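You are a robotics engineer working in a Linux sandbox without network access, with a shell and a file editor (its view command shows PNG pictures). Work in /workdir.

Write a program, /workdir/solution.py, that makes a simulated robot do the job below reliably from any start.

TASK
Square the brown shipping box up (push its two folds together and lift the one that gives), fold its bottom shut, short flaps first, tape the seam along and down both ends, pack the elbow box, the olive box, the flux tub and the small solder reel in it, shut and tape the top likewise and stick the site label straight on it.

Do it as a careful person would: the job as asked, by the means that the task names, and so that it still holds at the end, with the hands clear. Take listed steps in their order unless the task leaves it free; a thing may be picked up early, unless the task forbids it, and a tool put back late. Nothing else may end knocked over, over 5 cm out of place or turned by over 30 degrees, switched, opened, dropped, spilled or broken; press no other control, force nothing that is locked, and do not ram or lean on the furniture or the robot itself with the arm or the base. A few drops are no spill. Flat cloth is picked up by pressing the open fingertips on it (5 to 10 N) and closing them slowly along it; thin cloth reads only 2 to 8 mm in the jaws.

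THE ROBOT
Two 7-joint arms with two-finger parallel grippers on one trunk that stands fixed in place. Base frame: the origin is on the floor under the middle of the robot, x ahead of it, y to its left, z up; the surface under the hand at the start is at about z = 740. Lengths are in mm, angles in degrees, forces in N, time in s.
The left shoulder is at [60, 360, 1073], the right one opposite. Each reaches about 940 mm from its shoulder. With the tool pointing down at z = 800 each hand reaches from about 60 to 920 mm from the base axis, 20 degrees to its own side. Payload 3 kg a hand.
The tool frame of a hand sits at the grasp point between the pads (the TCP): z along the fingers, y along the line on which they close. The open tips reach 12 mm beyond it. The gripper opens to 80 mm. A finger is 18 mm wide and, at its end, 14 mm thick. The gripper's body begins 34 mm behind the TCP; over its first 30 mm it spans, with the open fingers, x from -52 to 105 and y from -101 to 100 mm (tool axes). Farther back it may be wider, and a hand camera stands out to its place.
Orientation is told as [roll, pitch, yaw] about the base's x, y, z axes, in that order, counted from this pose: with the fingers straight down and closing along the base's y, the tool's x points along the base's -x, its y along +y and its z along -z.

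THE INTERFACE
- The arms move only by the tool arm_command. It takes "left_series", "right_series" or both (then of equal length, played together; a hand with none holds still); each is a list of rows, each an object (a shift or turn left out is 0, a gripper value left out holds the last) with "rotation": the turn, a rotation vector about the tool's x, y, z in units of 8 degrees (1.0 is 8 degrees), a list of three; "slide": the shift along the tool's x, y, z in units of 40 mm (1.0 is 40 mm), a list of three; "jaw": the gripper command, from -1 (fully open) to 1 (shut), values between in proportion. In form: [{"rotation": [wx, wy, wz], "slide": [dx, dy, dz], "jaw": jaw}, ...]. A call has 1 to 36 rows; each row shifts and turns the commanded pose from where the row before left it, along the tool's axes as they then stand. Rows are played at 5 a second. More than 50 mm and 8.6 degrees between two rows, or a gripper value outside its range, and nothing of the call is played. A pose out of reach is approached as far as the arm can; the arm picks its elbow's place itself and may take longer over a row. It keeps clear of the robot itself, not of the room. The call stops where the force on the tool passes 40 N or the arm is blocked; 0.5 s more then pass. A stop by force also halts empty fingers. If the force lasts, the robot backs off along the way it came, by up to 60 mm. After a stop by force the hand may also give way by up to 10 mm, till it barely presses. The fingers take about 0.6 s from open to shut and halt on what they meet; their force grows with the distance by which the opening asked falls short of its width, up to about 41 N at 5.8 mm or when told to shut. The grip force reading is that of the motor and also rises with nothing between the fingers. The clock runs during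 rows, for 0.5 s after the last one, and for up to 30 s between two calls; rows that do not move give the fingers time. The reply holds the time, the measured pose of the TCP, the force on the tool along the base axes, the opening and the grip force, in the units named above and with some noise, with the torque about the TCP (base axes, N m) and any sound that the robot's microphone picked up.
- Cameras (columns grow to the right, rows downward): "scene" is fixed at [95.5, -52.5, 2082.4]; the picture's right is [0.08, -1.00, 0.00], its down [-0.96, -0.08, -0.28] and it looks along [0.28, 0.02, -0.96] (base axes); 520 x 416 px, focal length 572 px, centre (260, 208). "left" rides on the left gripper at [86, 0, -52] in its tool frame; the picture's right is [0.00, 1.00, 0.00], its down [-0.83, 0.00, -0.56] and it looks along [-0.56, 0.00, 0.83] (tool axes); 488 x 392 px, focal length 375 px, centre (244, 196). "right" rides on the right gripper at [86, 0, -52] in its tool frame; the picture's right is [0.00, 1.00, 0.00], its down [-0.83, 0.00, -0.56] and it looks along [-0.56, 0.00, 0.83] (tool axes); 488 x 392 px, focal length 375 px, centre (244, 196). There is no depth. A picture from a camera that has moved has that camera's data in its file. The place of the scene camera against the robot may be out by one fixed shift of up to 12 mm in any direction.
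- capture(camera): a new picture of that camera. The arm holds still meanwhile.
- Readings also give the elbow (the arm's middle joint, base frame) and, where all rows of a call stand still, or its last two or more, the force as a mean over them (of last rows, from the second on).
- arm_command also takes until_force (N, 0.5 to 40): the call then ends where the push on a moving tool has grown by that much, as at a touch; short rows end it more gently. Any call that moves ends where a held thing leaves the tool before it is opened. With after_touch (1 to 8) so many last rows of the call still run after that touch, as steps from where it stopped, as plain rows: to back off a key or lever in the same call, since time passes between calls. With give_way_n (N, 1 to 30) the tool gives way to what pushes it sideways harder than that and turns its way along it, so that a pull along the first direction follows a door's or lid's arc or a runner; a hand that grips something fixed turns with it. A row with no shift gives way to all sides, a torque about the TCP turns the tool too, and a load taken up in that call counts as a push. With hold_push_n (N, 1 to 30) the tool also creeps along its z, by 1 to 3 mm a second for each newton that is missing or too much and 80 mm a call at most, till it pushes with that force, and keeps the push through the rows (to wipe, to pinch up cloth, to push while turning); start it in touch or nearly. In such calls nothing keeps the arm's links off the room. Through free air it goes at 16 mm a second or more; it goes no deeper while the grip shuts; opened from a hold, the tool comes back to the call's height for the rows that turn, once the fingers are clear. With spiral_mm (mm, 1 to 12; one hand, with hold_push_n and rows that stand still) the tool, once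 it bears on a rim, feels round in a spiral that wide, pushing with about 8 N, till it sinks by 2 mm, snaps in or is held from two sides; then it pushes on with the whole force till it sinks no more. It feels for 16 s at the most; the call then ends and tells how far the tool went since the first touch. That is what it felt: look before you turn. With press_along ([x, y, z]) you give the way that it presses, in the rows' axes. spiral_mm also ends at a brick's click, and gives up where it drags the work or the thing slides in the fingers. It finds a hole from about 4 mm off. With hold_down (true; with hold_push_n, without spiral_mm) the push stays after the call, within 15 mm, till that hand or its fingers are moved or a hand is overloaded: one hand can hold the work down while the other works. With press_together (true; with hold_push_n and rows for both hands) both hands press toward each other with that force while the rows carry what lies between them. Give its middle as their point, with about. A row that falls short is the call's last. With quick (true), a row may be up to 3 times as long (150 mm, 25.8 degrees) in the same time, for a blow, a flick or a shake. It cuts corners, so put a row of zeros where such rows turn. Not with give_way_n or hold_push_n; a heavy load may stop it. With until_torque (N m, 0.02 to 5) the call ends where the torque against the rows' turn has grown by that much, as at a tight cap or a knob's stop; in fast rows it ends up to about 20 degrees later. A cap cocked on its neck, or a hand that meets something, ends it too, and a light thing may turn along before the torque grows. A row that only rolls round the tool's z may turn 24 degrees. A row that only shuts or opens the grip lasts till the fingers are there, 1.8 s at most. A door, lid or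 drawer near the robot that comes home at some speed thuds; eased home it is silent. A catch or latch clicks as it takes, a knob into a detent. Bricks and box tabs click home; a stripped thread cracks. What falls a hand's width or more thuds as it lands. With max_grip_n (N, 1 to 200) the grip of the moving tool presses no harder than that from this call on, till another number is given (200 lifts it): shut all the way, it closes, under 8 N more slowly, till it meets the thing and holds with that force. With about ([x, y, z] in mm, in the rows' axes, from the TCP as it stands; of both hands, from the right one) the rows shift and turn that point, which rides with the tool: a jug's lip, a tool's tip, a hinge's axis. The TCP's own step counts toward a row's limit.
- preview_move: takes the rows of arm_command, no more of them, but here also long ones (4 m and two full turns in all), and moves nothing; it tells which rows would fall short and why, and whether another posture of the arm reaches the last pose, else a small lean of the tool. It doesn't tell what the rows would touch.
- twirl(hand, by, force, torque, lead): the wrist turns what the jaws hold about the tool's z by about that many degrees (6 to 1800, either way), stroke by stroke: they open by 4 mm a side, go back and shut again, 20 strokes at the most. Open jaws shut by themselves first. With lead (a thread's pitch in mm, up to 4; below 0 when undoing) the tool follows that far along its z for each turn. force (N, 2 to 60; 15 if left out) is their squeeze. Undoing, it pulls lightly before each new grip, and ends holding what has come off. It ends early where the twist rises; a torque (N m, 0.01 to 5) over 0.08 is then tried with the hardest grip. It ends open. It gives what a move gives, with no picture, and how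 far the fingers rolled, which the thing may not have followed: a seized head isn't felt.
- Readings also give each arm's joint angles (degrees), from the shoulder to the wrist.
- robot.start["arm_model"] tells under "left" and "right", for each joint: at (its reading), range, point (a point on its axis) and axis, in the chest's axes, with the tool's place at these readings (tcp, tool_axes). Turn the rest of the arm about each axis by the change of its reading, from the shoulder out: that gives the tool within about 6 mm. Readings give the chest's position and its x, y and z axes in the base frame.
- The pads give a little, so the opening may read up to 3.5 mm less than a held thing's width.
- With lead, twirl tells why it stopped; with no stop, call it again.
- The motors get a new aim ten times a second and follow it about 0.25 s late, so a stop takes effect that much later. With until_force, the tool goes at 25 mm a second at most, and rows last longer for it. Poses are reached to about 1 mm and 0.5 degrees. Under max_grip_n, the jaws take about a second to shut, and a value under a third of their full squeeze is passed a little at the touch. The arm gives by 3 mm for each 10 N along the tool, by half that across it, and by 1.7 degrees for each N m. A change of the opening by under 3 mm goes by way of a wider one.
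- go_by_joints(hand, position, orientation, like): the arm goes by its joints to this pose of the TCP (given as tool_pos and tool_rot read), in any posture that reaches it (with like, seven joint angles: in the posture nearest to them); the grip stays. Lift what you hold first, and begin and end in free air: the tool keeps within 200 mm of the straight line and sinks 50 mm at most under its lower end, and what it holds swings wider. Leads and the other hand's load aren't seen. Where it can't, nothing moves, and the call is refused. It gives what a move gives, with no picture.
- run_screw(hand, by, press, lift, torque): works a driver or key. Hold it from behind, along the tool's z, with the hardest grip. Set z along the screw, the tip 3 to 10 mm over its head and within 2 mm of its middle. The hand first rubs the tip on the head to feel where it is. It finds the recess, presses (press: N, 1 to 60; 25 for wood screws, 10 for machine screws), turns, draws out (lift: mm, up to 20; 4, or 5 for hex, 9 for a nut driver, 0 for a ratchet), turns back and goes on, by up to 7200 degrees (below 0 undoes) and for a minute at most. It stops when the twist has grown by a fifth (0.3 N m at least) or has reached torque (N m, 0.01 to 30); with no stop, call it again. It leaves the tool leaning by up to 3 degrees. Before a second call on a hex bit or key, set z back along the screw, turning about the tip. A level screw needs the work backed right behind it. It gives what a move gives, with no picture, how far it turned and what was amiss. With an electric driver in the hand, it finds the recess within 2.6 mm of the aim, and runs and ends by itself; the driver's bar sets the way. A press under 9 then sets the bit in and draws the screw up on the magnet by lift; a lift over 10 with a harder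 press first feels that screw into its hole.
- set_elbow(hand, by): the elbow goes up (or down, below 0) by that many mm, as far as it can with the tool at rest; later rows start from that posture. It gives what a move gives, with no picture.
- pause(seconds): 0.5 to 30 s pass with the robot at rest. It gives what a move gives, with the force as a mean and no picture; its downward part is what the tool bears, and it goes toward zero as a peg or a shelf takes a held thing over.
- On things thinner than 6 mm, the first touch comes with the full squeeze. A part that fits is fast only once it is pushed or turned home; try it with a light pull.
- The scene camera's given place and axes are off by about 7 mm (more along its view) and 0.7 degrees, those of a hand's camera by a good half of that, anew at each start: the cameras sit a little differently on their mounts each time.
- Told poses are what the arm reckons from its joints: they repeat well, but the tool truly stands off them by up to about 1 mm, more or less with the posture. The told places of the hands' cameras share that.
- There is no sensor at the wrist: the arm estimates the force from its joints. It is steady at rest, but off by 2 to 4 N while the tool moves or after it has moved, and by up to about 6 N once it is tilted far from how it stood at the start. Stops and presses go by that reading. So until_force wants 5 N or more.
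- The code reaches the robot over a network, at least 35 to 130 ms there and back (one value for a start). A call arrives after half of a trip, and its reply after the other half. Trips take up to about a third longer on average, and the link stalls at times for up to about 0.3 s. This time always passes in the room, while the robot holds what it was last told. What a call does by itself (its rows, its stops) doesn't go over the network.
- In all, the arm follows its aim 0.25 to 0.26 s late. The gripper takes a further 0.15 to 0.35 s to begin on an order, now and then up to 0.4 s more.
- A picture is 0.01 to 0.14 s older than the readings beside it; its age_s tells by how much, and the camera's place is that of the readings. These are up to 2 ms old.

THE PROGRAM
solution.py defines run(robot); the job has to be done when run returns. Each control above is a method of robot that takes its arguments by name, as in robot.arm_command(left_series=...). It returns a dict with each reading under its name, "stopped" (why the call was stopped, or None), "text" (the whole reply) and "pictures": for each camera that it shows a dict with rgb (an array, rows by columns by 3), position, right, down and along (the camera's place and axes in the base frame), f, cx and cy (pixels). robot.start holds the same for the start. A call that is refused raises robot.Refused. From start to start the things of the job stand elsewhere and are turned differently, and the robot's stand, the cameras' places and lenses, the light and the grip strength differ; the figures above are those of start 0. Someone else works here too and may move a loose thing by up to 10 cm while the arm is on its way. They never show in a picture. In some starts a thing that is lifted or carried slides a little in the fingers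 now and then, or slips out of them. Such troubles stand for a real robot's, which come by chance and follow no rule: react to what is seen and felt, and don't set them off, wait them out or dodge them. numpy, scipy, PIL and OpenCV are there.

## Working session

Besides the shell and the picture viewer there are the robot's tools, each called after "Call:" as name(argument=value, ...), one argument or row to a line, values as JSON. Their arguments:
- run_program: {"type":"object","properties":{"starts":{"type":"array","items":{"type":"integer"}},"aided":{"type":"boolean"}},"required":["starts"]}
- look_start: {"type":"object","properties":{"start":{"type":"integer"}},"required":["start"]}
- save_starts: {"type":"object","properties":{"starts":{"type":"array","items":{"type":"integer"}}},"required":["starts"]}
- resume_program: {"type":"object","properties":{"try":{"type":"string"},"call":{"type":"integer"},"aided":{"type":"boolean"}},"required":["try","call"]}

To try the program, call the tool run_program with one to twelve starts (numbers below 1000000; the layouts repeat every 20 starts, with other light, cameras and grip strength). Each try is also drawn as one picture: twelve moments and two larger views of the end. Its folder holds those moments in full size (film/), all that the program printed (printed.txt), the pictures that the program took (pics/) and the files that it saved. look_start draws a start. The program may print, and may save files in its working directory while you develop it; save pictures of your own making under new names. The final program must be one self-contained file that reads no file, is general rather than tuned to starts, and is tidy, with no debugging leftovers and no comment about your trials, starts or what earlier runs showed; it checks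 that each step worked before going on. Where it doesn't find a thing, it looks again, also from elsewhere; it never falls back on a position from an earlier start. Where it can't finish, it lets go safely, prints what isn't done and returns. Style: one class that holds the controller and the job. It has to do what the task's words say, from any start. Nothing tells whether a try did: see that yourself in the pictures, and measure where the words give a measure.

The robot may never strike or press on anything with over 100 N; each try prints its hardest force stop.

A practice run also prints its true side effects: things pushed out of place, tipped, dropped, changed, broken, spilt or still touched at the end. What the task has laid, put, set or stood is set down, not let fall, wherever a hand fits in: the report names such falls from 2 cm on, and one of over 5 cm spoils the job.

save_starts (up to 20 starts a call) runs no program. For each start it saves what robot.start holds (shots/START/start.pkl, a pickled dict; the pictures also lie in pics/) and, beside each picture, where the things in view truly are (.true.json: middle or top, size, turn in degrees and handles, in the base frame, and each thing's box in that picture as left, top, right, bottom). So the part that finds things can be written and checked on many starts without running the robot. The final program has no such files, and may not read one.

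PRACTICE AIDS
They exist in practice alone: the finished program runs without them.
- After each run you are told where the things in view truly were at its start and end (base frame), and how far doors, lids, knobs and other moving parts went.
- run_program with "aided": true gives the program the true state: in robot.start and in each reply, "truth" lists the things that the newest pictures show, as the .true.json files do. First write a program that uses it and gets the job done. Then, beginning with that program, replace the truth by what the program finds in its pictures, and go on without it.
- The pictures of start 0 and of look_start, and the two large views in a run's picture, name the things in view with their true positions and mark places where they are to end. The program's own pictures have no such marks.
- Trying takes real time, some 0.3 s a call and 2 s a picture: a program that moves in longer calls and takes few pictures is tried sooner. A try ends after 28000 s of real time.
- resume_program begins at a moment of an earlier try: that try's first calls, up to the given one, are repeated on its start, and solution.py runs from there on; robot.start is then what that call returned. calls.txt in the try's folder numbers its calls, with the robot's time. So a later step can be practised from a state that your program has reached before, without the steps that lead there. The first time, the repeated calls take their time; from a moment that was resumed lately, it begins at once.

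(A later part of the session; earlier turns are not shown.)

```bash
cd /workdir && ls && cat b.sh && wc -l dev/p*.py && cat dev/p1.py
```

```text
__pycache__
b.sh
dev
mk.sh
mont.py
pics
runs
shots
solution.py
start0
v
#!/bin/bash
# ./b.sh final | ./b.sh [LAST] [run_dir_prefix stage]   (V=1 for forces)
cd /workdir; cat dev/p[1-9].py > solution.py
[ "$1" = final ] && exit
S=None
if [ -n "$2" ]; then f=$(ls runs/$2*/state$3.pkl runs/$2*/*/state$3.pkl 2>/dev/null | head -1); S="'$(base64 -w0 $f)'"; python3 -c "import pickle;print('$f call',pickle.load(open('$f','rb'))[1])"; fi
{ echo "LAST=${1:-99}; VERBOSE=${V:-0}; STATE=$S"; cat dev/harness.py; [ -n "$X" ] && cat $X; } >> solution.py
python3 -m py_compile solution.py
  470 dev/p1.py
  146 dev/p2.py
  149 dev/p3.py
   20 dev/p9.py
  785 total
"""Sets up a shipping box, packs it, tapes it shut and labels it.

Lengths are in mm and angles in degrees. A pose is a pair (position, axes). A place on the table is
[x, y, yaw]. At the box, v points across it away from the robot and u along its seam to the right.
"""
import math

import cv2
import numpy as np
from scipy.optimize import minimize
from scipy.spatial.transform import Rotation

HANDS = ('left', 'right')
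UP = np.array([0.0, 0.0, 1.0])
FINGERS_DOWN = np.diag([-1.0, 1.0, -1.0])
SHOULDER = {'left': (60, 360), 'right': (60, -360)}
HOME = {'left': (450, 300, 1150), 'right': (450, -500, 1150)}
CAMERA_IN_TOOL = (86, 0, -52)
TABLE = 740.0
SAFE_HEIGHT = 1120.0

LONG, SHORT, WALL, FLAP, CARD = 240.0, 170.0, 101.0, 86.0, 3.5
HALF_U, HALF_V = LONG / 2 + CARD, SHORT / 2 + CARD
RIM_INVERTED, RIM_UPRIGHT = TABLE + FLAP + WALL, TABLE + CARD + WALL

# The gun as it lies: x towards its nose, z up, from the middle of its outline.
GUN_LEVEL = 769.0
GUN_GRIP = (-127.0, -17.5, 0.0)
GUN_CORE = (33.0, 9.0, 27.0)
GUN_ROLLER = (141.0, -50.0, 0.0)
ROLLER_RADIUS = 12.6
ROLLER_ON_WALL = HALF_U + ROLLER_RADIUS
GUN_HANGING = np.array([[0.0, 0.0, 1.0], [0.0, -1.0, 0.0], [1.0, 0.0, 0.0]])
GUN_IN_LINE = 66.0
TAIL = 55.0

TRAY_FLOOR = 744.0
# name: length, width, height, colour of the top, place across the box, the item that it stands on
ITEMS = {
    'elbow box': (76, 48, 40, 'blue', 40, None),
    'olive box': (54, 40, 32, 'yellow', -32, None),
    'flux tub': (52, 52, 40, 'red', 38, 'elbow box'),
    'small solder reel': (52, 52, 30, 'green', -32, 'olive box'),
}
LABEL_LENGTH, LABEL_WIDTH, LABEL_LEVEL = 114.0, 76.0, 815.0


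class Trouble(Exception):
    """A step did not go as it should."""


def vec(*values):
    return np.array(values, float)


def sind(angle):
    return math.sin(math.radians(angle))


def cosd(angle):
    return math.cos(math.radians(angle))


def wrap(angle, period=360):
    return (angle + period / 2) % period - period / 2


def turned(axis, angle):
    return Rotation.from_rotvec(np.asarray(axis, float) * math.radians(angle)).as_matrix()


def tool_axes(along, camera_side):
    """The axes of a tool whose fingers point one way while its camera stands out to another."""
    z = along / np.linalg.norm(along)
    x = camera_side - (camera_side @ z) * z
    x = x / np.linalg.norm(x)
    return np.column_stack([x, np.cross(z, x), z])


def touching(point, axes, spot):
    """The pose that brings a spot of the tool to a point."""
    return point - axes @ vec(*spot), axes


def shifted(pose, shift):
    return pose[0] + shift, pose[1]


def box_frame(place, height):
    """The middle of a place at some height, with its directions u and v."""
    v = vec(cosd(place[2]), sind(place[2]), 0)
    return vec(place[0], place[1], height), np.cross(v, UP), v


def block(xs, ys, zs):
    return np.array([(x, y, z) for x in xs for y in ys for z in zs], float)


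def drum(x, y, radius, zs):
    return np.array([(x + radius * cosd(a), y + radius * sind(a), z) for a in range(0, 360, 15) for z in zs])


def carton(quarters, bottom, top):
    """The squared box on the table as a shape.

    It has been rolled away from the robot by so many quarter turns from upright; bottom and top
    are the angles by which its (short, long) flaps are folded in.
    """
    plates = []
    for reach, span, order, kind in ((HALF_U, HALF_V, [1, 0, 2], 0), (HALF_V, HALF_U, [0, 1, 2], 1)):
        for side in (1, -1):
            plates.append(block([side * reach], [-span, span], [-WALL / 2, WALL / 2])[:, order])
            for end, angle in ((-1, bottom[kind]), (1, top[kind])):
                hinge = WALL / 2 + CARD * sind(angle)
                edges = ((reach, hinge), (reach - FLAP * sind(angle), hinge + FLAP * cosd(angle)))
                plates.append(np.array([(side * a, b, end * z) for a, z in edges for b in (-span, span)])[:, order])
    plates = np.array(plates) @ turned((0, 1, 0), 90 * quarters).T
    return {'brown': list(plates + UP * (TABLE - plates[..., 2].min()))}


def item_top(name, level=TRAY_FLOOR):
    length, width, height, colour = ITEMS[name][:4]
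    z = [level + height]
    if length == width:
        return {colour: [drum(0, 0, width / 2, z)]}
    ends = [-length / 2, length / 2]
    return {colour: [block(ends, [1, width / 2], z)], 'white': [block(ends, [-width / 2, 1], z)]}


def label_sheet(level):
    return {'white': [block([-LABEL_LENGTH / 2, LABEL_LENGTH / 2], [-LABEL_WIDTH / 2, LABEL_WIDTH / 2], [level])]}


# A shape names, for each colour, the convex pieces that show it.
FLAT_BOX = {'brown': [block([-136, 136], [-205, 205], [TABLE + 8])]}
LYING_GUN = {'red': [drum(33, 9, 38, [797]), block([-153, -24], [-28, -7], [754, 785])],
             'brown': [drum(33 + 47 * cosd(a), 9 + 47 * sind(a), 6, [794]) for a in range(0, 360, 20)]}


class Packer:
    def __init__(self, robot):
        self.robot = robot
        self.readings = {}
        self.sounds = ''
        self.note(robot.start)
        self.aim = {hand: self.pose(hand) for hand in HANDS}
        self.mount_error = {hand: np.zeros(3) for hand in HANDS}
        self.colour_cast = {hand: np.zeros(2) for hand in HANDS}
        self.box = None
        self.gun = None
        self.label = None
        self.items = {}
        self.lying_place = None
        self.work_place = None
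        self.roller_in_tool = None
        self.gun_in_tool = None
        self.core_size = None

    # ---------------------------------------------------------------- moving

    def note(self, reply):
        self.readings.update(reply)
        self.sounds += ' '.join(line for line in reply['text'].splitlines() if line.startswith('heard'))
        return reply

    def pose(self, hand):
        turn = Rotation.from_euler('xyz', self.readings[hand + '_tool_rot'], degrees=True).as_matrix()
        return vec(*self.readings[hand + '_tool_pos']), turn @ FINGERS_DOWN

    def force(self, hand):
        return vec(*self.readings[hand + '_ft_force'])

    def opening(self, hand):
        return self.readings[hand + '_finger_gap']

    def pause(self, seconds):
        self.note(self.robot.pause(seconds=seconds))

    def grip(self, hand, gap, squeeze=200):
        rows = [{'jaw': 1 - gap / 40}] + [{}] * 3
        self.note(self.robot.arm_command(**{hand + '_series': rows}, max_grip_n=squeeze))

    def rows_through(self, ways, step, turn):
        """Rows that lead each hand from its commanded pose through its list of poses, in step."""
        rows = {hand: [] for hand in ways}
        at = {hand: self.aim[hand] for hand in ways}
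        for k in range(max(map(len, ways.values()))):
            goals = {hand: way[min(k, len(way) - 1)] for hand, way in ways.items()}
            shifts = {hand: goals[hand][0] - at[hand][0] for hand in ways}
            turns = {hand: Rotation.from_matrix(at[hand][1].T @ goals[hand][1]).as_rotvec() for hand in ways}
            count = math.ceil(max([0.5] + [np.linalg.norm(shifts[hand]) / step for hand in ways]
                                  + [math.degrees(np.linalg.norm(turns[hand])) / turn for hand in ways]))
            for hand in ways:
                for i in range(count):
                    axes = at[hand][1] @ Rotation.from_rotvec(turns[hand] * i / count).as_matrix()
                    rows[hand].append({'slide': (axes.T @ shifts[hand] / count / 40).tolist(),
                                       'rotation': (np.degrees(turns[hand]) / count / 8).tolist()})
            at = goals
        return rows

    def attempt(self, left=None, right=None, step=45, turn=8, gap=None, pressing=False, **options):
        """Moves through lists of poses and tells whether the hands got to the end.

        A hand that is pressing goes on from its commanded pose, a free one from its measured pose.
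        """
        ways = {hand: way for hand, way in zip(HANDS, (left, right)) if way}
        if not pressing:
            self.aim.update({hand: self.pose(hand) for hand in ways})
        rows = self.rows_through(ways, step, turn)
        if gap is not None:
            for series in rows.values():
                series[0]['jaw'] = 1 - gap / 40
        for first in range(0, max(map(len, rows.values())), 36):
            part = {hand + '_series': series[first:first + 36] for hand, series in rows.items()}
            reply = self.note(self.robot.arm_command(**part, **options))
            if reply['stopped'] or 'out of reach' in reply['text']:
                self.aim.update({hand: self.pose(hand) for hand in ways})
                return False
        self.aim.update({hand: way[-1] for hand, way in ways.items()})
        return True

    def move(self, *ways, **options):
        if not self.attempt(*ways, **options):
            raise Trouble(self.readings['stopped'] or 'a pose was out of reach')

    def move_both(self, pairs, **options):
        self.move([pair[0] for pair in pairs], [pair[1] for pair in pairs], **options)

    @staticmethod
    def tilt_and_yaw(axes, near):
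        """Splits an orientation into a tilt and a yaw, which is counted within half a turn of a given one."""
        hinge = np.cross(-UP, axes[:, 2])
        size = np.linalg.norm(hinge)
        tilt = hinge / max(size, 1e-9) * math.atan2(size, -axes[2, 2])
        level = Rotation.from_rotvec(-tilt).as_matrix() @ axes @ FINGERS_DOWN
        return np.append(tilt, near + wrap(math.degrees(math.atan2(level[1, 0], level[0, 0])) - near))

    def way_over(self, hand, goal, height):
        """Up to a height, across while the wrist turns the way that it can, and down to a pose."""
        sense = 1 if hand == 'left' else -1
        rolled = sense * (self.readings[hand + '_joint angles'][6] - 30)
        ends = [np.concatenate([position[:2], [max(position[2], height)], self.tilt_and_yaw(axes, near)])
                for (position, axes), near in ((self.pose(hand), rolled), (goal, -sense * 75))]
        return [(at[:3], Rotation.from_rotvec(at[3:6]).as_matrix() @ turned(UP, at[6]) @ FINGERS_DOWN)
                for at in np.linspace(*ends, 7)] + [goal]

    def travel(self, left=None, right=None, height=SAFE_HEIGHT, gap=None):
        goals = {hand: goal for hand, goal in zip(HANDS, (left, right)) if goal}
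        if self.attempt(**{hand: self.way_over(hand, goal, height) for hand, goal in goals.items()}, gap=gap):
            return
        if self.readings['stopped']:
            raise Trouble(self.readings['stopped'])
        for hand, goal in goals.items():
            way = self.way_over(hand, goal, height)
            if self.attempt(**{hand: way}):
                continue
            position, axes = way[-2]
            orientation = Rotation.from_matrix(axes @ FINGERS_DOWN).as_euler('xyz', degrees=True)
            try:
                self.note(self.robot.go_by_joints(hand=hand, position=position.tolist(),
                                                  orientation=orientation.tolist()))
            except self.robot.Refused as refusal:
                raise Trouble(f'the {hand} hand found no way: {refusal}') from refusal
            self.move(**{hand: [goal]})

    def go_home(self, *hands):
        self.travel(**{hand: (vec(*HOME[hand]), FINGERS_DOWN) for hand in hands or HANDS})

    # ---------------------------------------------------------------- seeing

    def calibrate(self, hand, pictures):
        """Reads a camera's colour cast off the table and its mounting error off the open fingertips."""
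        rgb = cv2.GaussianBlur(pictures[-1]['rgb'], (0, 0), 1.2) + 4.0
        red, blue = np.log(rgb[..., 0] / rgb[..., 1]), np.log(rgb[..., 2] / rgb[..., 1])
        table = (red < 0.08) & (blue > -0.42) & (red + blue < -0.2) & (rgb[..., 1] > 60)
        if table.mean() > 0.05:
            self.colour_cast[hand] = vec(np.median(red[table]) + 0.13, np.median(blue[table]) + 0.18)
        bright = np.max([cv2.GaussianBlur(picture['rgb'], (0, 0), 0.8).max(2) for picture in pictures], 0)[270:]
        pads = []
        for corner in (bright[:, :160], bright[:, :-161:-1]):
            dark = (corner < np.median(corner[75:95, 55:75]) + 18).astype(np.uint8)
            parts = cv2.connectedComponents(cv2.morphologyEx(dark, cv2.MORPH_OPEN, np.ones((3, 3))))[1]
            rows, columns = np.nonzero(parts == np.median(parts[75:95, 55:75]))
            if not len(rows) or rows.min() == 0 or columns.max() > 135:
                return
            pads.append((columns.max(), rows.min() + 270))
        (left_reach, left_top), (right_reach, right_top) = pads
        if abs(left_top - right_top) < 7:
            focal, middle_x, middle_y = (pictures[-1][key] for key in ('f', 'cx', 'cy'))
            depth = focal * 80 / (2 * middle_x - left_reach - right_reach - 1)
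            self.mount_error[hand] = vec((right_reach - left_reach) / 2 * depth / focal,
                                         32.2 - ((left_top + right_top) / 2 - middle_y) * depth / focal,
                                         101.7 - depth)

    def capture(self, hand):
        return self.robot.capture(camera=hand)['pictures'][hand]

    def develop(self, hand, picture):
        """A picture with its camera's corrected place and, for each colour, how surely each pixel has it."""
        axes = np.column_stack([picture[key] for key in ('right', 'down', 'along')])
        rgb = cv2.GaussianBlur(picture['rgb'], (0, 0), 0.8).astype(np.float32) + 4
        red = np.log(rgb[..., 0] / rgb[..., 1]) - self.colour_cast[hand][0]
        blue = np.log(rgb[..., 2] / rgb[..., 1]) - self.colour_cast[hand][1]
        value = rgb.max(2) / np.percentile(rgb.max(2), 99.5)

        def surely(*margins):
            return np.clip(np.min(margins, 0), -1, 1).astype(np.float32)

        plain = 4 - np.hypot(red, blue) / 0.07
        colours = {
            'brown': surely((red - 0.06) / 0.08, (-0.27 - blue) / 0.07, (0.85 - red) / 0.1),
            'tape': surely((red - blue - 1.0) / 0.12, (-0.5 - blue) / 0.1),
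            'table': surely((-0.02 - red) / 0.05, (-0.06 - blue) / 0.05, (red + 0.4) / 0.1),
            'red': surely((red - 0.25) / 0.15, (red + blue - 0.15) / 0.15, (blue + 0.4) / 0.1),
            'blue': surely((blue - red - 0.4) / 0.2, blue / 0.05, (value - 0.55) / 0.1),
            'yellow': surely((-0.35 - blue) / 0.15, (0.14 - red) / 0.06, (value - 0.6) / 0.1),
            'green': surely((-0.36 - red) / 0.12, (0.05 - blue) / 0.1),
            'white': surely((value - 0.82) / 0.08, plain),
        }
        for name in ('blue', 'yellow', 'white'):
            colours[name] = cv2.morphologyEx(colours[name], cv2.MORPH_CLOSE, np.ones((7, 7)))
        return {'position': vec(*picture['position']) + axes @ self.mount_error[hand], 'axes': axes,
                'focal': picture['f'], 'middle': vec(picture['cx'], picture['cy']) - 0.5, 'colours': colours}

    def look(self, hand):
        return self.develop(hand, self.capture(hand))

    @staticmethod
    def viewpoint(hand, point, distance, slant=19):
        """The pose from which a hand's camera sees a point from the side of that arm's shoulder."""
        azimuth = math.degrees(math.atan2(point[1] - SHOULDER[hand][1], point[0] - SHOULDER[hand][0]))
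        axes = turned(UP, azimuth) @ turned((0, 1, 0), 15) @ FINGERS_DOWN
        sight = turned(UP, azimuth) @ vec(sind(slant), 0, -cosd(slant))
        return touching(point - sight * distance, axes, CAMERA_IN_TOOL)

    @staticmethod
    def pixels(view, points):
        seen = (points - view['position']) @ view['axes']
        return view['middle'] + view['focal'] * seen[..., :2] / np.maximum(seen[..., 2:], 1)

    @staticmethod
    def on_level(view, pixels, level):
        rays = np.column_stack([(pixels - view['middle']) / view['focal'], np.ones(len(pixels))]) @ view['axes'].T
        return view['position'] + rays * ((level - view['position'][2]) / np.minimum(rays[:, 2:], -0.05))

    def overlap(self, view, shape, origin, axes):
        """The sum of a picture's agreement with a shape over the shape's pixels, and their number."""
        total = count = 0
        for colour, pieces in shape.items():
            mask = np.zeros(view['colours'][colour].shape, np.uint8)
            for piece in pieces:
                corners = np.clip(self.pixels(view, piece @ axes.T + origin), -4000, 4000)
                cv2.fillConvexPoly(mask, cv2.convexHull(np.round(corners * 16).astype(np.int32)), 1, shift=4)
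            area = cv2.countNonZero(mask)
            total += cv2.mean(view['colours'][colour], mask)[0] * area
            count += area
        return total, count

    def agreement(self, view, shape, place):
        return self.overlap(view, shape, vec(place[0], place[1], 0), turned(UP, place[2]))

    @staticmethod
    def climb(gain, start, steps):
        for scale in (1.0, 0.4):
            simplex = np.vstack([start, start + np.diag(steps) * scale])
            start = minimize(lambda x: -gain(x), start, method='Nelder-Mead',
                             options={'initial_simplex': simplex, 'xatol': 0.1, 'fatol': 1e9, 'maxfev': 150}).x
        return start

    def fit(self, view, shape, guess):
        """The place near a guess where a shape agrees best with a picture, and how well (1 at best)."""
        place = self.climb(lambda p: self.agreement(view, shape, p)[0], vec(*guess), (8, 8, 5))
        total, count = self.agreement(view, shape, place)
        return place, total / max(count, 200)

    def spot(self, view, shape, yaws, least=0.6):
        """Searches a whole picture for a shape, from the patches that have its first piece's colour and size."""
        colour, pieces = next(iter(shape.items()))
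        single = colour != 'brown'
        corners = pieces[0] if single else np.vstack(pieces)
        size = cv2.contourArea(cv2.convexHull(corners[:, :2].astype(np.float32)))
        level, middle = corners[:, 2].max(), corners.mean(0)
        mask = cv2.morphologyEx((view['colours'][colour] > 0).astype(np.uint8), cv2.MORPH_OPEN, np.ones((3, 3)))
        best, quality = None, least
        for outline in cv2.findContours(mask, cv2.RETR_EXTERNAL, cv2.CHAIN_APPROX_SIMPLE)[0]:
            patch = cv2.convexHull(self.on_level(view, outline[:, 0], level)[:, :2].astype(np.float32))
            cut_off = outline.min() == 0 or (outline[:, 0] >= vec(*mask.shape[::-1]) - 1).any()
            if (single and cut_off) or not 0.45 < cv2.contourArea(patch) / size < (1.9 if single else 4):
                continue
            centre = vec(*cv2.minAreaRect(patch)[0], 0)
            guesses = [np.append((centre - turned(UP, yaw) @ middle)[:2], yaw) for yaw in yaws]
            place, match = self.fit(view, shape, max(guesses, key=lambda p: self.agreement(view, shape, p)[0]))
            if match > quality:
                best, quality = place, match
        return best

    def find(self, name, hand, shape, guess, distance, yaws, slant=19):
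        """Looks at where a thing is expected, and round about if it is not there, and returns its place."""
        level = max(piece[:, 2].max() for pieces in shape.values() for piece in pieces)
        wide = distance + 120
        places = [(0, 0, distance), (0, 0, wide), (-90, 0, wide), (90, 0, wide), (0, 130, wide), (0, -130, wide)]
        for dx, dy, away in places:
            target = vec(guess[0] + dx, guess[1] + dy, level)
            for _ in range(3):
                try:
                    self.travel(**{hand: self.viewpoint(hand, target, away, slant)}, gap=80)
                except Trouble:
                    if self.readings['stopped']:
                        raise
                place = self.spot(self.look(hand), shape, yaws)
                if place is None:
                    break
                if away == distance and math.dist(place[:2], target[:2]) < 0.12 * distance:
                    return place
                target, away = vec(place[0], place[1], level), distance
        raise Trouble(f'the {name} was not found')

    def find_box(self, shape, hand='right'):
        self.box = self.find('box', hand, shape, self.box, 370, range(-30, 31, 10))
        return self.box

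    def find_gun(self):
        self.gun = self.find('tape gun', 'right', LYING_GUN, self.gun, 420, range(-60, 61, 8))
        self.gun[2] = wrap(self.gun[2])

    def find_item(self, name):
        self.items[name] = self.find(name, 'left', item_top(name), self.items[name], 330, range(0, 360, 15), 6)
        return self.items[name]

    def survey(self):
        """Looks the table over, and chooses where to lay the squared box and where to work on it."""
        axes = turned((0, 1, 0), 15) @ FINGERS_DOWN
        sought = {'box': (FLAT_BOX, range(-40, 41, 10)), 'tape gun': (LYING_GUN, range(-60, 61, 8)),
                  'label': (label_sheet(LABEL_LEVEL), range(-40, 41, 10))}
        sought.update({name: (item_top(name), range(0, 360, 15)) for name in ITEMS})
        rounds = (((330, 150), (330, -470)), ((440, 260), (380, -230)), ((470, 40), (480, -480)),
                  ((330, 330), (520, -230)), ((380, 40), (400, -650)))
        pictures = {hand: [self.robot.start['pictures'][hand]] for hand in HANDS}
        found, edges = {}, []
        for number, cameras in enumerate(rounds):
            self.travel(*(touching(vec(x, y, 1270), axes, CAMERA_IN_TOOL) for x, y in cameras), gap=80)
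            for hand in HANDS:
                pictures[hand].append(self.capture(hand))
                self.calibrate(hand, pictures[hand])
                view = self.develop(hand, pictures[hand][-1])
                if number == 0:
                    rows = np.nonzero((view['colours']['table'][:, 120:-120] > 0).mean(1) > 0.3)[0]
                    edges += [self.on_level(view, np.array([[view['middle'][0], row]]), TABLE)[0, 0] for row in rows[:1]]
                for name, (shape, yaws) in sought.items():
                    if name not in found and (hand == 'right') == (name in ('box', 'tape gun')):
                        place = self.spot(view, shape, yaws)
                        if place is not None:
                            found[name] = place
            if number and len(found) == len(sought):
                break
        else:
            raise Trouble('not found: ' + ', '.join(name for name in sought if name not in found))
        self.box, self.gun, self.label = found['box'], found['tape gun'], found['label']
        self.items = {name: found[name] for name in ITEMS}
        x = max([490.0] + [edge + 115 for edge in edges])
        beside = [place[1] - 65 for place in self.items.values()]
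        beside += [corner[1] for corner in self.feeder_outline() if corner[0] < x + 180]
        y = float(np.clip(min(beside) - HALF_U - 35, -200, -160))
        self.work_place = vec(x, y, 0)
        self.lying_place = vec(x, np.clip(self.box[1], -240, -130), 0)

    def feeder_outline(self):
        corners = np.array([(a, b, 0) for a in np.linspace(-57, 86, 6) for b in (-60, 60)])
        return (corners @ turned(UP, self.label[2]).T)[:, :2] + self.label[:2]
```

```bash
cd /workdir && cat dev/p2.py dev/p3.py dev/p9.py dev/harness.py
```

```text
    # ---------------------------------------------------------------- squaring and turning the box

    @staticmethod
    def on_folds(place, opened, lift, squeeze, leans, slope=None):
        """Both hands at the two folds of the tube.

        Its wall creases are opened by an angle, its lower crease is lifted off the table, and its lower
        long wall has a slope (by default the one that keeps the folds level).
        """
        middle, u, _ = box_frame(place, TABLE + 4 + lift)
        if slope is None:
            slope = math.degrees(math.atan2(SHORT * sind(opened), LONG + SHORT * cosd(opened)))
        left = LONG * (-u * cosd(slope) + UP * sind(slope))
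        right = SHORT * (u * cosd(opened - slope) + UP * sind(opened - slope))
        crease = middle - u * ((left + right) @ u) / 2
        inward = squeeze - 3 * sind(min(opened, 90))
        deep = np.interp(opened, (60, 120), (3, -6))
        return (touching(crease + left + u * inward, tool_axes(u * sind(leans[0]) - UP * cosd(leans[0]), -u),
                         (-9, 0, 9.5)),
                touching(crease + right - u * inward, tool_axes(-u * sind(leans[1]) - UP * cosd(leans[1]), u),
                         (-9, 0, deep)))

    def square_up(self):
        """Squeezes the flat box open between its folds, overbends its creases and lays it down square."""
        self.go_home('left')
        flat = self.box = self.find('box', 'right', FLAT_BOX, self.box, 480, range(-40, 41, 10))

        def held_flat(lift, squeeze):
            return self.on_folds(flat, 2, lift, squeeze, (0, -8), None if lift else 0)

        def opening(angle):
            place = flat + (self.lying_place - flat) * np.clip((angle - 25) / 55, 0, 1)
            leans = (max(np.interp(angle, (20, 80), (0, 22)), 1.05 * angle - 95),
                     np.interp(angle, (20, 60, 100), (-8, 8, 0)))
            return self.on_folds(place, angle, np.interp(angle, (10, 45, 80, 100), (45, 25, 20, 2)),
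                                 np.interp(angle, (60, 100), (4, 1)), leans)

        self.travel(*(shifted(pose, UP * 110) for pose in held_flat(0, -9)), gap=50)
        self.move_both([held_flat(0, -9)], step=25)
        self.move_both([held_flat(0, 1.5)], step=4, pressing=True)
        self.move_both([held_flat(45, 1.5), held_flat(45, 3), held_flat(45, 4)], step=10, pressing=True)
        self.move_both([opening(angle) for angle in np.arange(4, 131, 3)], pressing=True)
        self.pause(8)
        laying = ((130, 44, 41, 0), (115, 40, 40, 0), (100, 34, 40, -5), (90, 26, 38, -10), (87, 16, 36, -10),
                  (86, 9, 34, -10), (85, 4, 28, -10))
        self.move_both([self.on_folds(self.lying_place, angle, 1, 2, leans, slope)
                        for angle, slope, *leans in laying], step=10, pressing=True)
        apart = vec(0, 15, 6)
        self.move([shifted(self.aim['left'], apart), shifted(self.aim['left'], vec(0, 20, 200))],
                  [shifted(self.aim['right'], vec(0, -30, 6)), shifted(self.aim['right'], vec(0, -40, 60))],
                  step=15, pressing=True)
        self.box = self.lying_place
        self.go_home('left')
        self.find_box(carton(1, (0, 0), (0, 0)))

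    def quarter_turn(self, quarters, bottom, goal, spot, first, leans, gap):
        """Clamps the box by its end walls and rolls it a quarter turn away from the robot onto a new place.

        The fingers take hold at a spot (v, z) from the middle of the end walls. The cameras stand out
        towards the robot by the angle first at the start, and the tools lean out from the walls' normals.
        """
        start = self.box
        corners = np.vstack(carton(quarters, bottom, (0, 0))['brown'])
        corners -= UP * corners[:4, 2].mean()

        def clamp(angle, lift, half):
            share = np.clip((angle - 15) / 65, 0, 1)
            roll = turned((0, 1, 0), angle)
            middle, u, v = box_frame(start + (goal - start) * share, TABLE + lift - (corners @ roll.T)[:, 2].min())
            across, _, high = roll @ vec(spot[0], 0, spot[1])
            camera_side = UP * cosd(first - angle) - v * sind(first - angle)
            lean = np.interp(angle, (0, 90), leans)
            return [touching(middle + v * across + UP * high - side * u * half,
                             tool_axes(side * u * cosd(lean) - camera_side * sind(lean), camera_side), (9, 0, 12))
                    for side in (1, -1)]

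        tight = HALF_U - 9
        self.travel(*clamp(0, 130, 150), gap=gap)
        self.move_both([clamp(0, 0, 150)], step=30)
        self.move_both([clamp(0, 0, HALF_U + 5)], step=10)
        self.move_both([clamp(0, 0, tight)], step=3, pressing=True)
        self.move_both([clamp(0, 20, tight)] + [clamp(angle, 20, tight) for angle in range(5, 91, 5)],
                       step=20, pressing=True)
        self.move_both([clamp(90, -1, tight)], step=5, pressing=True)
        self.pause(2)
        self.move_both([clamp(90, -1, HALF_U + 4)], step=3, pressing=True)
        self.move_both([clamp(90, 0, 150), clamp(90, 130, 160)], step=25)
        self.box = goal
        self.go_home()
        self.find_box(carton(quarters + 1, bottom, (0, 0)))

    def turn_bottom_up(self):
        self.quarter_turn(1, (0, 0), self.work_place, (-10, 52), 60, (28, 28), 50)

    def turn_upright(self):
        self.find_box(carton(2, (90, 90), (0, 0)))
        self.quarter_turn(2, (90, 90), self.lying_place, (-52, 15), 60, (28, 28), 50)
        self.quarter_turn(3, (90, 90), self.work_place, (-38, 60), 90, (10, 28), 36)

    # ---------------------------------------------------------------- flaps

    def on_short_flaps(self, rim, angle, lift=0):
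        """Both open hands with their inner fingers on the outside of the short flaps."""
        middle, u, v = box_frame(self.box, rim - 4)
        radius = np.interp(angle, (0, 15, 90, 105), (75, 72, 36, 34))
        inward = radius * sind(angle) - CARD * cosd(angle) - np.interp(angle, (80, 100), (52, 42))
        height = radius * cosd(angle) + CARD * sind(angle) + 12 + lift
        return [(middle - side * u * (LONG / 2 - inward) + UP * height, tool_axes(-UP, -v)) for side in (1, -1)]

    def on_long_flaps(self, rim, angle, lift=0, inside=False):
        """Both shut hands on the long flaps, the left one on the far flap."""
        middle, u, v = box_frame(self.box, rim)
        radius = np.interp(angle, (0, 90), (72, 60))
        inward = radius * sind(angle) + (12 if inside else -12 - CARD * cosd(angle))
        height = radius * cosd(angle) + (0 if inside else CARD * sind(angle)) + lift
        return [touching(middle + side * (v * (SHORT / 2 - inward) - u * (45 + lift / 2)) + UP * height,
                         tool_axes(side * u * sind(20) - UP * cosd(20), -side * u), (9, 0, 12)) for side in (1, -1)]

    def fold_flaps(self, rim, long_flaps_at):
        """Overbends the short flaps so that they stay down, then folds the long ones over them."""
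        for overbend in (156, 162, 166):
            self.travel(*self.on_short_flaps(rim, -15, 50), gap=80)
            self.move_both([self.on_short_flaps(rim, -15)], step=25)
            self.move_both([self.on_short_flaps(rim, angle) for angle in [*range(0, 150, 15), overbend]],
                           step=15, pressing=True)
            self.pause(10)
            self.move_both([self.on_short_flaps(rim, 125), self.on_short_flaps(rim, 90, 10),
                            self.on_short_flaps(rim, 90, 130)], step=25, pressing=True)
            first = long_flaps_at - 14
            self.travel(*self.on_long_flaps(rim, first, 50), gap=0)
            self.move_both([self.on_long_flaps(rim, angle) for angle in np.arange(first, 1, 7)], step=20)
            if self.attempt(*zip(*(self.on_long_flaps(rim, angle) for angle in (10, 20, 30, 40))),
                            pressing=True, until_force=15):
                break
            self.move_both([self.on_long_flaps(rim, first), self.on_long_flaps(rim, first, 60)], step=20)
        else:
            raise Trouble('the long flaps catch on the short ones')
        self.move_both([self.on_long_flaps(rim, angle) for angle in (50, 60, 75, 88, 93)], step=15, pressing=True)
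        self.pause(10)
        self.move_both([self.on_long_flaps(rim, 60), self.on_long_flaps(rim, 30), self.on_long_flaps(rim, 20, 60)],
                       step=20, pressing=True)
        self.go_home()

    def fold_bottom(self):
        self.fold_flaps(RIM_INVERTED, 0)
        self.find_box(carton(2, (88, 52), (0, 0)))

    # ---------------------------------------------------------------- taping

    def on_gun_handle(self, tipped, lift=0, reach=GUN_ROLLER[0] - GUN_GRIP[0]):
        """The right hand on the handle of the gun, which is tipped up on its roller by an angle.

        The hand starts upright and leans to meet the gun, with which it is in line from GUN_IN_LINE on.
        """
        axes = turned(UP, self.gun[2])
        nose = vec(GUN_ROLLER[0] + ROLLER_RADIUS, GUN_GRIP[1], 0)
        grip = nose + turned((0, 1, 0), tipped) @ vec(-reach - ROLLER_RADIUS, 0, GUN_LEVEL - TABLE)
        lean = np.interp(tipped, (0, GUN_IN_LINE, 90), (0, 90 - GUN_IN_LINE, 0))
        return (vec(self.gun[0], self.gun[1], TABLE + lift) + axes @ grip,
                axes @ turned((0, 1, 0), -lean) @ turned(UP, 180) @ FINGERS_DOWN)

    def take_gun(self):
        """Tips the gun up in a loose grip till it is in line with the fingers, grips it hard and measures it."""
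        self.find_gun()
        self.travel(right=self.on_gun_handle(0, 70), height=1000, gap=60)
        self.move(right=[self.on_gun_handle(0)], step=20)
        self.grip('right', 0, 15)
        if not 17 < self.opening('right') < 27:
            raise Trouble('the tape gun was missed')
        self.move(right=[self.on_gun_handle(angle) for angle in np.linspace(0, GUN_IN_LINE, 15)], pressing=True)
        self.grip('right', 0)
        self.move(right=[self.on_gun_handle(GUN_IN_LINE, 15), self.on_gun_handle(90, 12)], step=25)
        if self.attempt(right=[self.on_gun_handle(90, -20)], step=2, until_force=6):
            raise Trouble('the tape gun did not touch the table')
        reach = self.pose('right')[0][2] - TABLE - ROLLER_RADIUS
        print(reach, self.force('right'))
        self.move(right=[self.on_gun_handle(90, 60)], step=20)
        self.sight_gun(reach)
        print(self.roller_in_tool)

    def sight_gun(self, reach=None):
        """Measures by the red core of its roll how the gun sits in the fingers.

        The first time, its reach from the fingers to the roller's axis has to be given.
        """
        view = self.look('right')
        position, axes = self.pose('right')
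        mask = cv2.morphologyEx((view['colours']['red'] > 0).astype(np.uint8), cv2.MORPH_CLOSE, np.ones((3, 3)))
        for outline in cv2.findContours(mask, cv2.RETR_EXTERNAL, cv2.CHAIN_APPROX_NONE)[0]:
            left, top, width, height = cv2.boundingRect(outline)
            if 120 < width < 190 and 25 < height < 110 and 60 < left < 190 and top > 0:
                break
        else:
            raise Trouble('the tape gun sits askew in the fingers')
        middle, size, _ = cv2.fitEllipse(outline)
        eye = (view['position'] - position) @ axes
        ray = view['axes'] @ np.append(middle - view['middle'], view['focal']) @ axes / max(size)
        core_to_roller = vec(*GUN_ROLLER) - GUN_CORE
        if reach is not None:
            self.core_size = (reach - core_to_roller[0] - eye[2]) / ray[2]
        core = eye + ray * self.core_size
        print('core', core, self.core_size, size)
        core[1] = GUN_GRIP[1] - GUN_CORE[1]
        self.gun_in_tool = turned((0, 1, 0), math.degrees(math.atan2(core[0] - GUN_CORE[2], core[2]))) @ GUN_HANGING
        self.roller_in_tool = core + self.gun_in_tool @ core_to_roller

    def put_gun_back(self):
        """Stands the gun on its roller where it came from and lays it down in a loose grip."""
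        reach = self.roller_in_tool[2]
        self.travel(right=self.on_gun_handle(GUN_IN_LINE, 25, reach), height=1100)
        self.attempt(right=[self.on_gun_handle(GUN_IN_LINE, -3, reach)], step=4, until_force=6)
        self.grip('right', 0, 15)
        self.move(right=[self.on_gun_handle(angle, 0, reach) for angle in np.linspace(GUN_IN_LINE - 3, 0, 18)])
        self.grip('right', 60)
        self.move(right=[self.on_gun_handle(0, 70, reach)], step=25)

    def on_roller(self, top, along, height, lean=0, across=0):
        """The right hand that puts the axis of the gun's roller at a place by the box's top."""
        middle, u, v = box_frame(self.box, top)
        nose, back = u * sind(lean) - UP * cosd(lean), -u * cosd(lean) - UP * sind(lean)
        axes = np.column_stack([nose, back, np.cross(nose, back)]) @ self.gun_in_tool.T
        return touching(middle + u * along + UP * height + v * across, axes, self.roller_in_tool)

    def on_seam(self, top, height, back=0):
        """The open left hand with a finger on each long flap, leaning away from where the tape starts."""
        middle, u, v = box_frame(self.box, top + height)
        along = (u * cosd(125) + v * sind(125)) * sind(42) - UP * cosd(42)
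        return touching(middle + u * 40 - v * back, tool_axes(along, UP), (-9, 0, 12))

    def on_left_end(self, top, height):
        """The open left hand on the top at its left end, a finger on each side of the tape."""
        middle, u, _ = box_frame(self.box, top + height)
        return touching(middle - u * 85, tool_axes(u * sind(30) - UP * cosd(30), -u), (9, 0, 12))

    def roll(self, top, *places, **options):
        self.move(right=[self.on_roller(top, *place) for place in places], **options)
        position, axes = self.pose('right'); m, u, v = box_frame(self.box, top); q = position + axes @ self.roller_in_tool - m
        print('   roller', vec(*places[-1]), vec(q @ u, q[2], q @ v), self.opening('right'))

    def roller_lag(self):
        """How far the arm has given way at the roller, along the seam and upwards."""
        (position, axes), (aim, aimed_axes) = self.pose('right'), self.aim['right']
        lag = position - aim + (axes - aimed_axes) @ self.roller_in_tool
        return lag @ box_frame(self.box, 0)[1], lag[2]

    def press_on_wall(self, top, place, lag):
        """Presses the roller on an end wall till the arm gives way by a distance, correcting the box's place."""
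        free, side = self.opening('right'), np.sign(place[0])
        for _ in range(4):
            self.roll(top, place, step=4, pressing=True)
            missing = lag - side * self.roller_lag()[0]
            if missing < 0.7 or (missing < 4 and self.opening('right') > free + 0.6):
                return
            self.box = self.box - side * box_frame(self.box, 0)[1] * min(1.5 * missing, 8)
        raise Trouble('the box gives way to the tape gun')

    def run_tape(self, top):
        """Rolls the tape up the left wall, along the seam and down the right wall, and cuts it there."""
        wall = ROLLER_ON_WALL
        self.travel(left=self.on_seam(top, 75, 110), gap=80)
        self.travel(right=self.on_roller(top, 220, 85, -20, 25), height=top + 330)
        self.roll(top, (-wall - 25, 85, -20, 25), (-wall - 20, 10))
        self.roll(top, (-wall - 10, -TAIL))
        self.move([self.on_seam(top, 75)], step=30)
        self.move([self.on_seam(top, 20), self.on_seam(top, -8)], step=10)
        self.sounds = ''
        self.press_on_wall(top, (-wall + 18, -TAIL), 12)
        self.roll(top, (-wall + 18, -4), step=6, pressing=True)
        self.roll(top, (-wall + 19, 6), (-wall + 22, 11), (-wall + 30, 10), (-wall + 38, 5, -3), step=4, pressing=True)
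        self.move([self.on_seam(top, 25), self.on_seam(top, 25, 110)], step=20)
        self.roll(top, (0, 5, -10), (60, 4, -25), step=10, pressing=True)
        self.move([self.on_seam(top, 60, 150), shifted(self.on_left_end(top, 60), vec(-100, 60, 0)),
                   self.on_left_end(top, 30)])
        self.move([self.on_left_end(top, -6)], step=10)
        self.roll(top, (105, 0, -52), step=10, turn=4, pressing=True)
        for beyond in (3, 9, 15):
            self.roll(top, (wall + beyond, 0, -52), (wall + beyond, -6, -52), step=6, pressing=True)
            if self.roller_lag()[1] < 4:
                break
        self.press_on_wall(top, (wall - 14, -6, -52), 9)
        self.roll(top, (wall - 14, -TAIL + 5, -52), step=6, pressing=True)
        self.roll(top, (wall - 11, -TAIL + 2, -41), step=6, turn=2, pressing=True)
        self.roll(top, (wall + 65, -TAIL, -37), step=10, pressing=True)
        self.roll(top, (wall + 120, 20, -20))
        self.move([self.on_left_end(top, 40)], step=20)
        self.go_home('left')
        self.capture('scene')

    def tape_pictures(self, top):
        middle, u, v = box_frame(self.box, top)
        for hand, side in zip(HANDS, (-1, 1)):
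            axes = tool_axes(-UP * cosd(12) - side * u * sind(12), side * u)
            self.travel(**{hand: touching(middle + side * u * 300 + UP * 200, axes, CAMERA_IN_TOOL)}, gap=80)
            self.capture(hand)
        self.go_home('left')
    # ---------------------------------------------------------------- the job

    def steps(self):
        return [('find the things', self.survey), ('square the box up', self.square_up),
                ('turn its bottom up', self.turn_bottom_up), ('fold its bottom shut', self.fold_bottom),
                ('take the tape gun', self.take_gun), ('tape', lambda: self.run_tape(RIM_INVERTED + CARD)),
 ('put back', self.put_gun_back), ('look', lambda: self.tape_pictures(930)), ('turn it upright', self.turn_upright)]

    def work(self):
        steps = self.steps()
        for number, (_, step) in enumerate(steps):
            try:
                step()
            except (Trouble, self.robot.Refused) as trouble:
                print(f'Stopped: {trouble}. Not done:', ', '.join(name for name, _ in steps[number:]))
                return


def run(robot):
    Packer(robot).work()

# ======== development harness ========
import pickle, base64, sys, traceback
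np.set_printoptions(suppress=True, precision=1, linewidth=200)
class Counted:
    def __init__(s, r): s.r = r; s.n = 0; s.start = r.start; s.Refused = r.Refused
    def __getattr__(s, k):
        def f(**kw):
            s.n += 1; return getattr(s.r, k)(**kw)
        return f
class Dev(Packer):
    truth = {}
    def where(s): return [f'{f.name}:{f.lineno}' for f in traceback.extract_stack() if f.name not in ('where', 'roll', 'attempt', 'move', 'move_both', 'note', 'log')][-1]
    def log(s, *a): print(f'[{s.robot.n} {s.where()}]', *a)
    def note(s, reply):
        super().note(reply)
        for l in reply['text'].splitlines():
            if l.startswith('heard') or 'leant' in l or 'out of reach' in l: s.log(l[:260])
        if reply.get('stopped'): s.log('STOP', reply['stopped'][:110], s.pose('left')[0], s.pose('right')[0])
        for h in HANDS:
            q = np.array(reply.get(h + '_joint angles', [0, 0, 0, 90, 0, 90, 0]))
            m = np.minimum(q - vec(-164, -99, -164, 6, -164, -33, -209), vec(164, 99, 164, 174, 164, 179, 119) - q).min()
            if m < 8 and np.abs(q - getattr(s, 'q' + h, 0)).max() > 8: s.log('LIMIT', h, q); setattr(s, 'q' + h, q)
        return reply
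    def attempt(s, *a, **k):
        r = super().attempt(*a, **k)
        if k.get('pressing') and VERBOSE: s.log('F', s.force('left'), s.force('right'), s.opening('left'), s.opening('right'))
        return r
    def capture(s, hand):
        r = s.robot.capture(camera=hand); s.truth = {t['name'].replace('brown shipping ', ''): t for t in r.get('truth') or []}
        return r['pictures'][hand]
    def find(s, name, *a, **k):
        p = super().find(name, *a, **k); T = s.truth
        ang = ' '.join(''.join(w[0] for w in k.split()[1:]) + '=%.0f' % v['now'] for k, v in sorted(T.items()) if 'now' in v and abs(v['now']) > 0.6) if name == 'box' else ''
        t = T.get('box inside' if name == 'box' else name, {})
        print(f'[{s.robot.n}] found', name, p, 'true', t.get('top', t.get('centre')), t.get('yaw'), ang); return p
    def work(s):
        steps = s.steps(); first = 0
        if STATE:
            first, s.robot.n, state = pickle.loads(base64.b64decode(STATE)); s.__dict__.update(state)
        for i, (name, step) in list(enumerate(steps + [('end', None)]))[first:]:
            state = {k: v for k, v in s.__dict__.items() if k not in ('robot', 'readings', 'truth')}
            pickle.dump((i, s.robot.n, state), open(f'state{i}.pkl', 'wb'))
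            if step is None or i > LAST: break
            print(f'== {i} {name} (call {s.robot.n})')
            try: step()
            except (Trouble, s.robot.Refused) as e:
                print('TROUBLE', e, [f'{f.name}:{f.lineno}' for f in traceback.extract_tb(e.__traceback__)][1:-1]); return
            if i == 0: print('box', s.box, 'gun', s.gun, 'label', s.label, 'work', s.work_place, s.lying_place, 'mount', *s.mount_error.values())
def run(robot):
    Dev(Counted(robot)).work()
```

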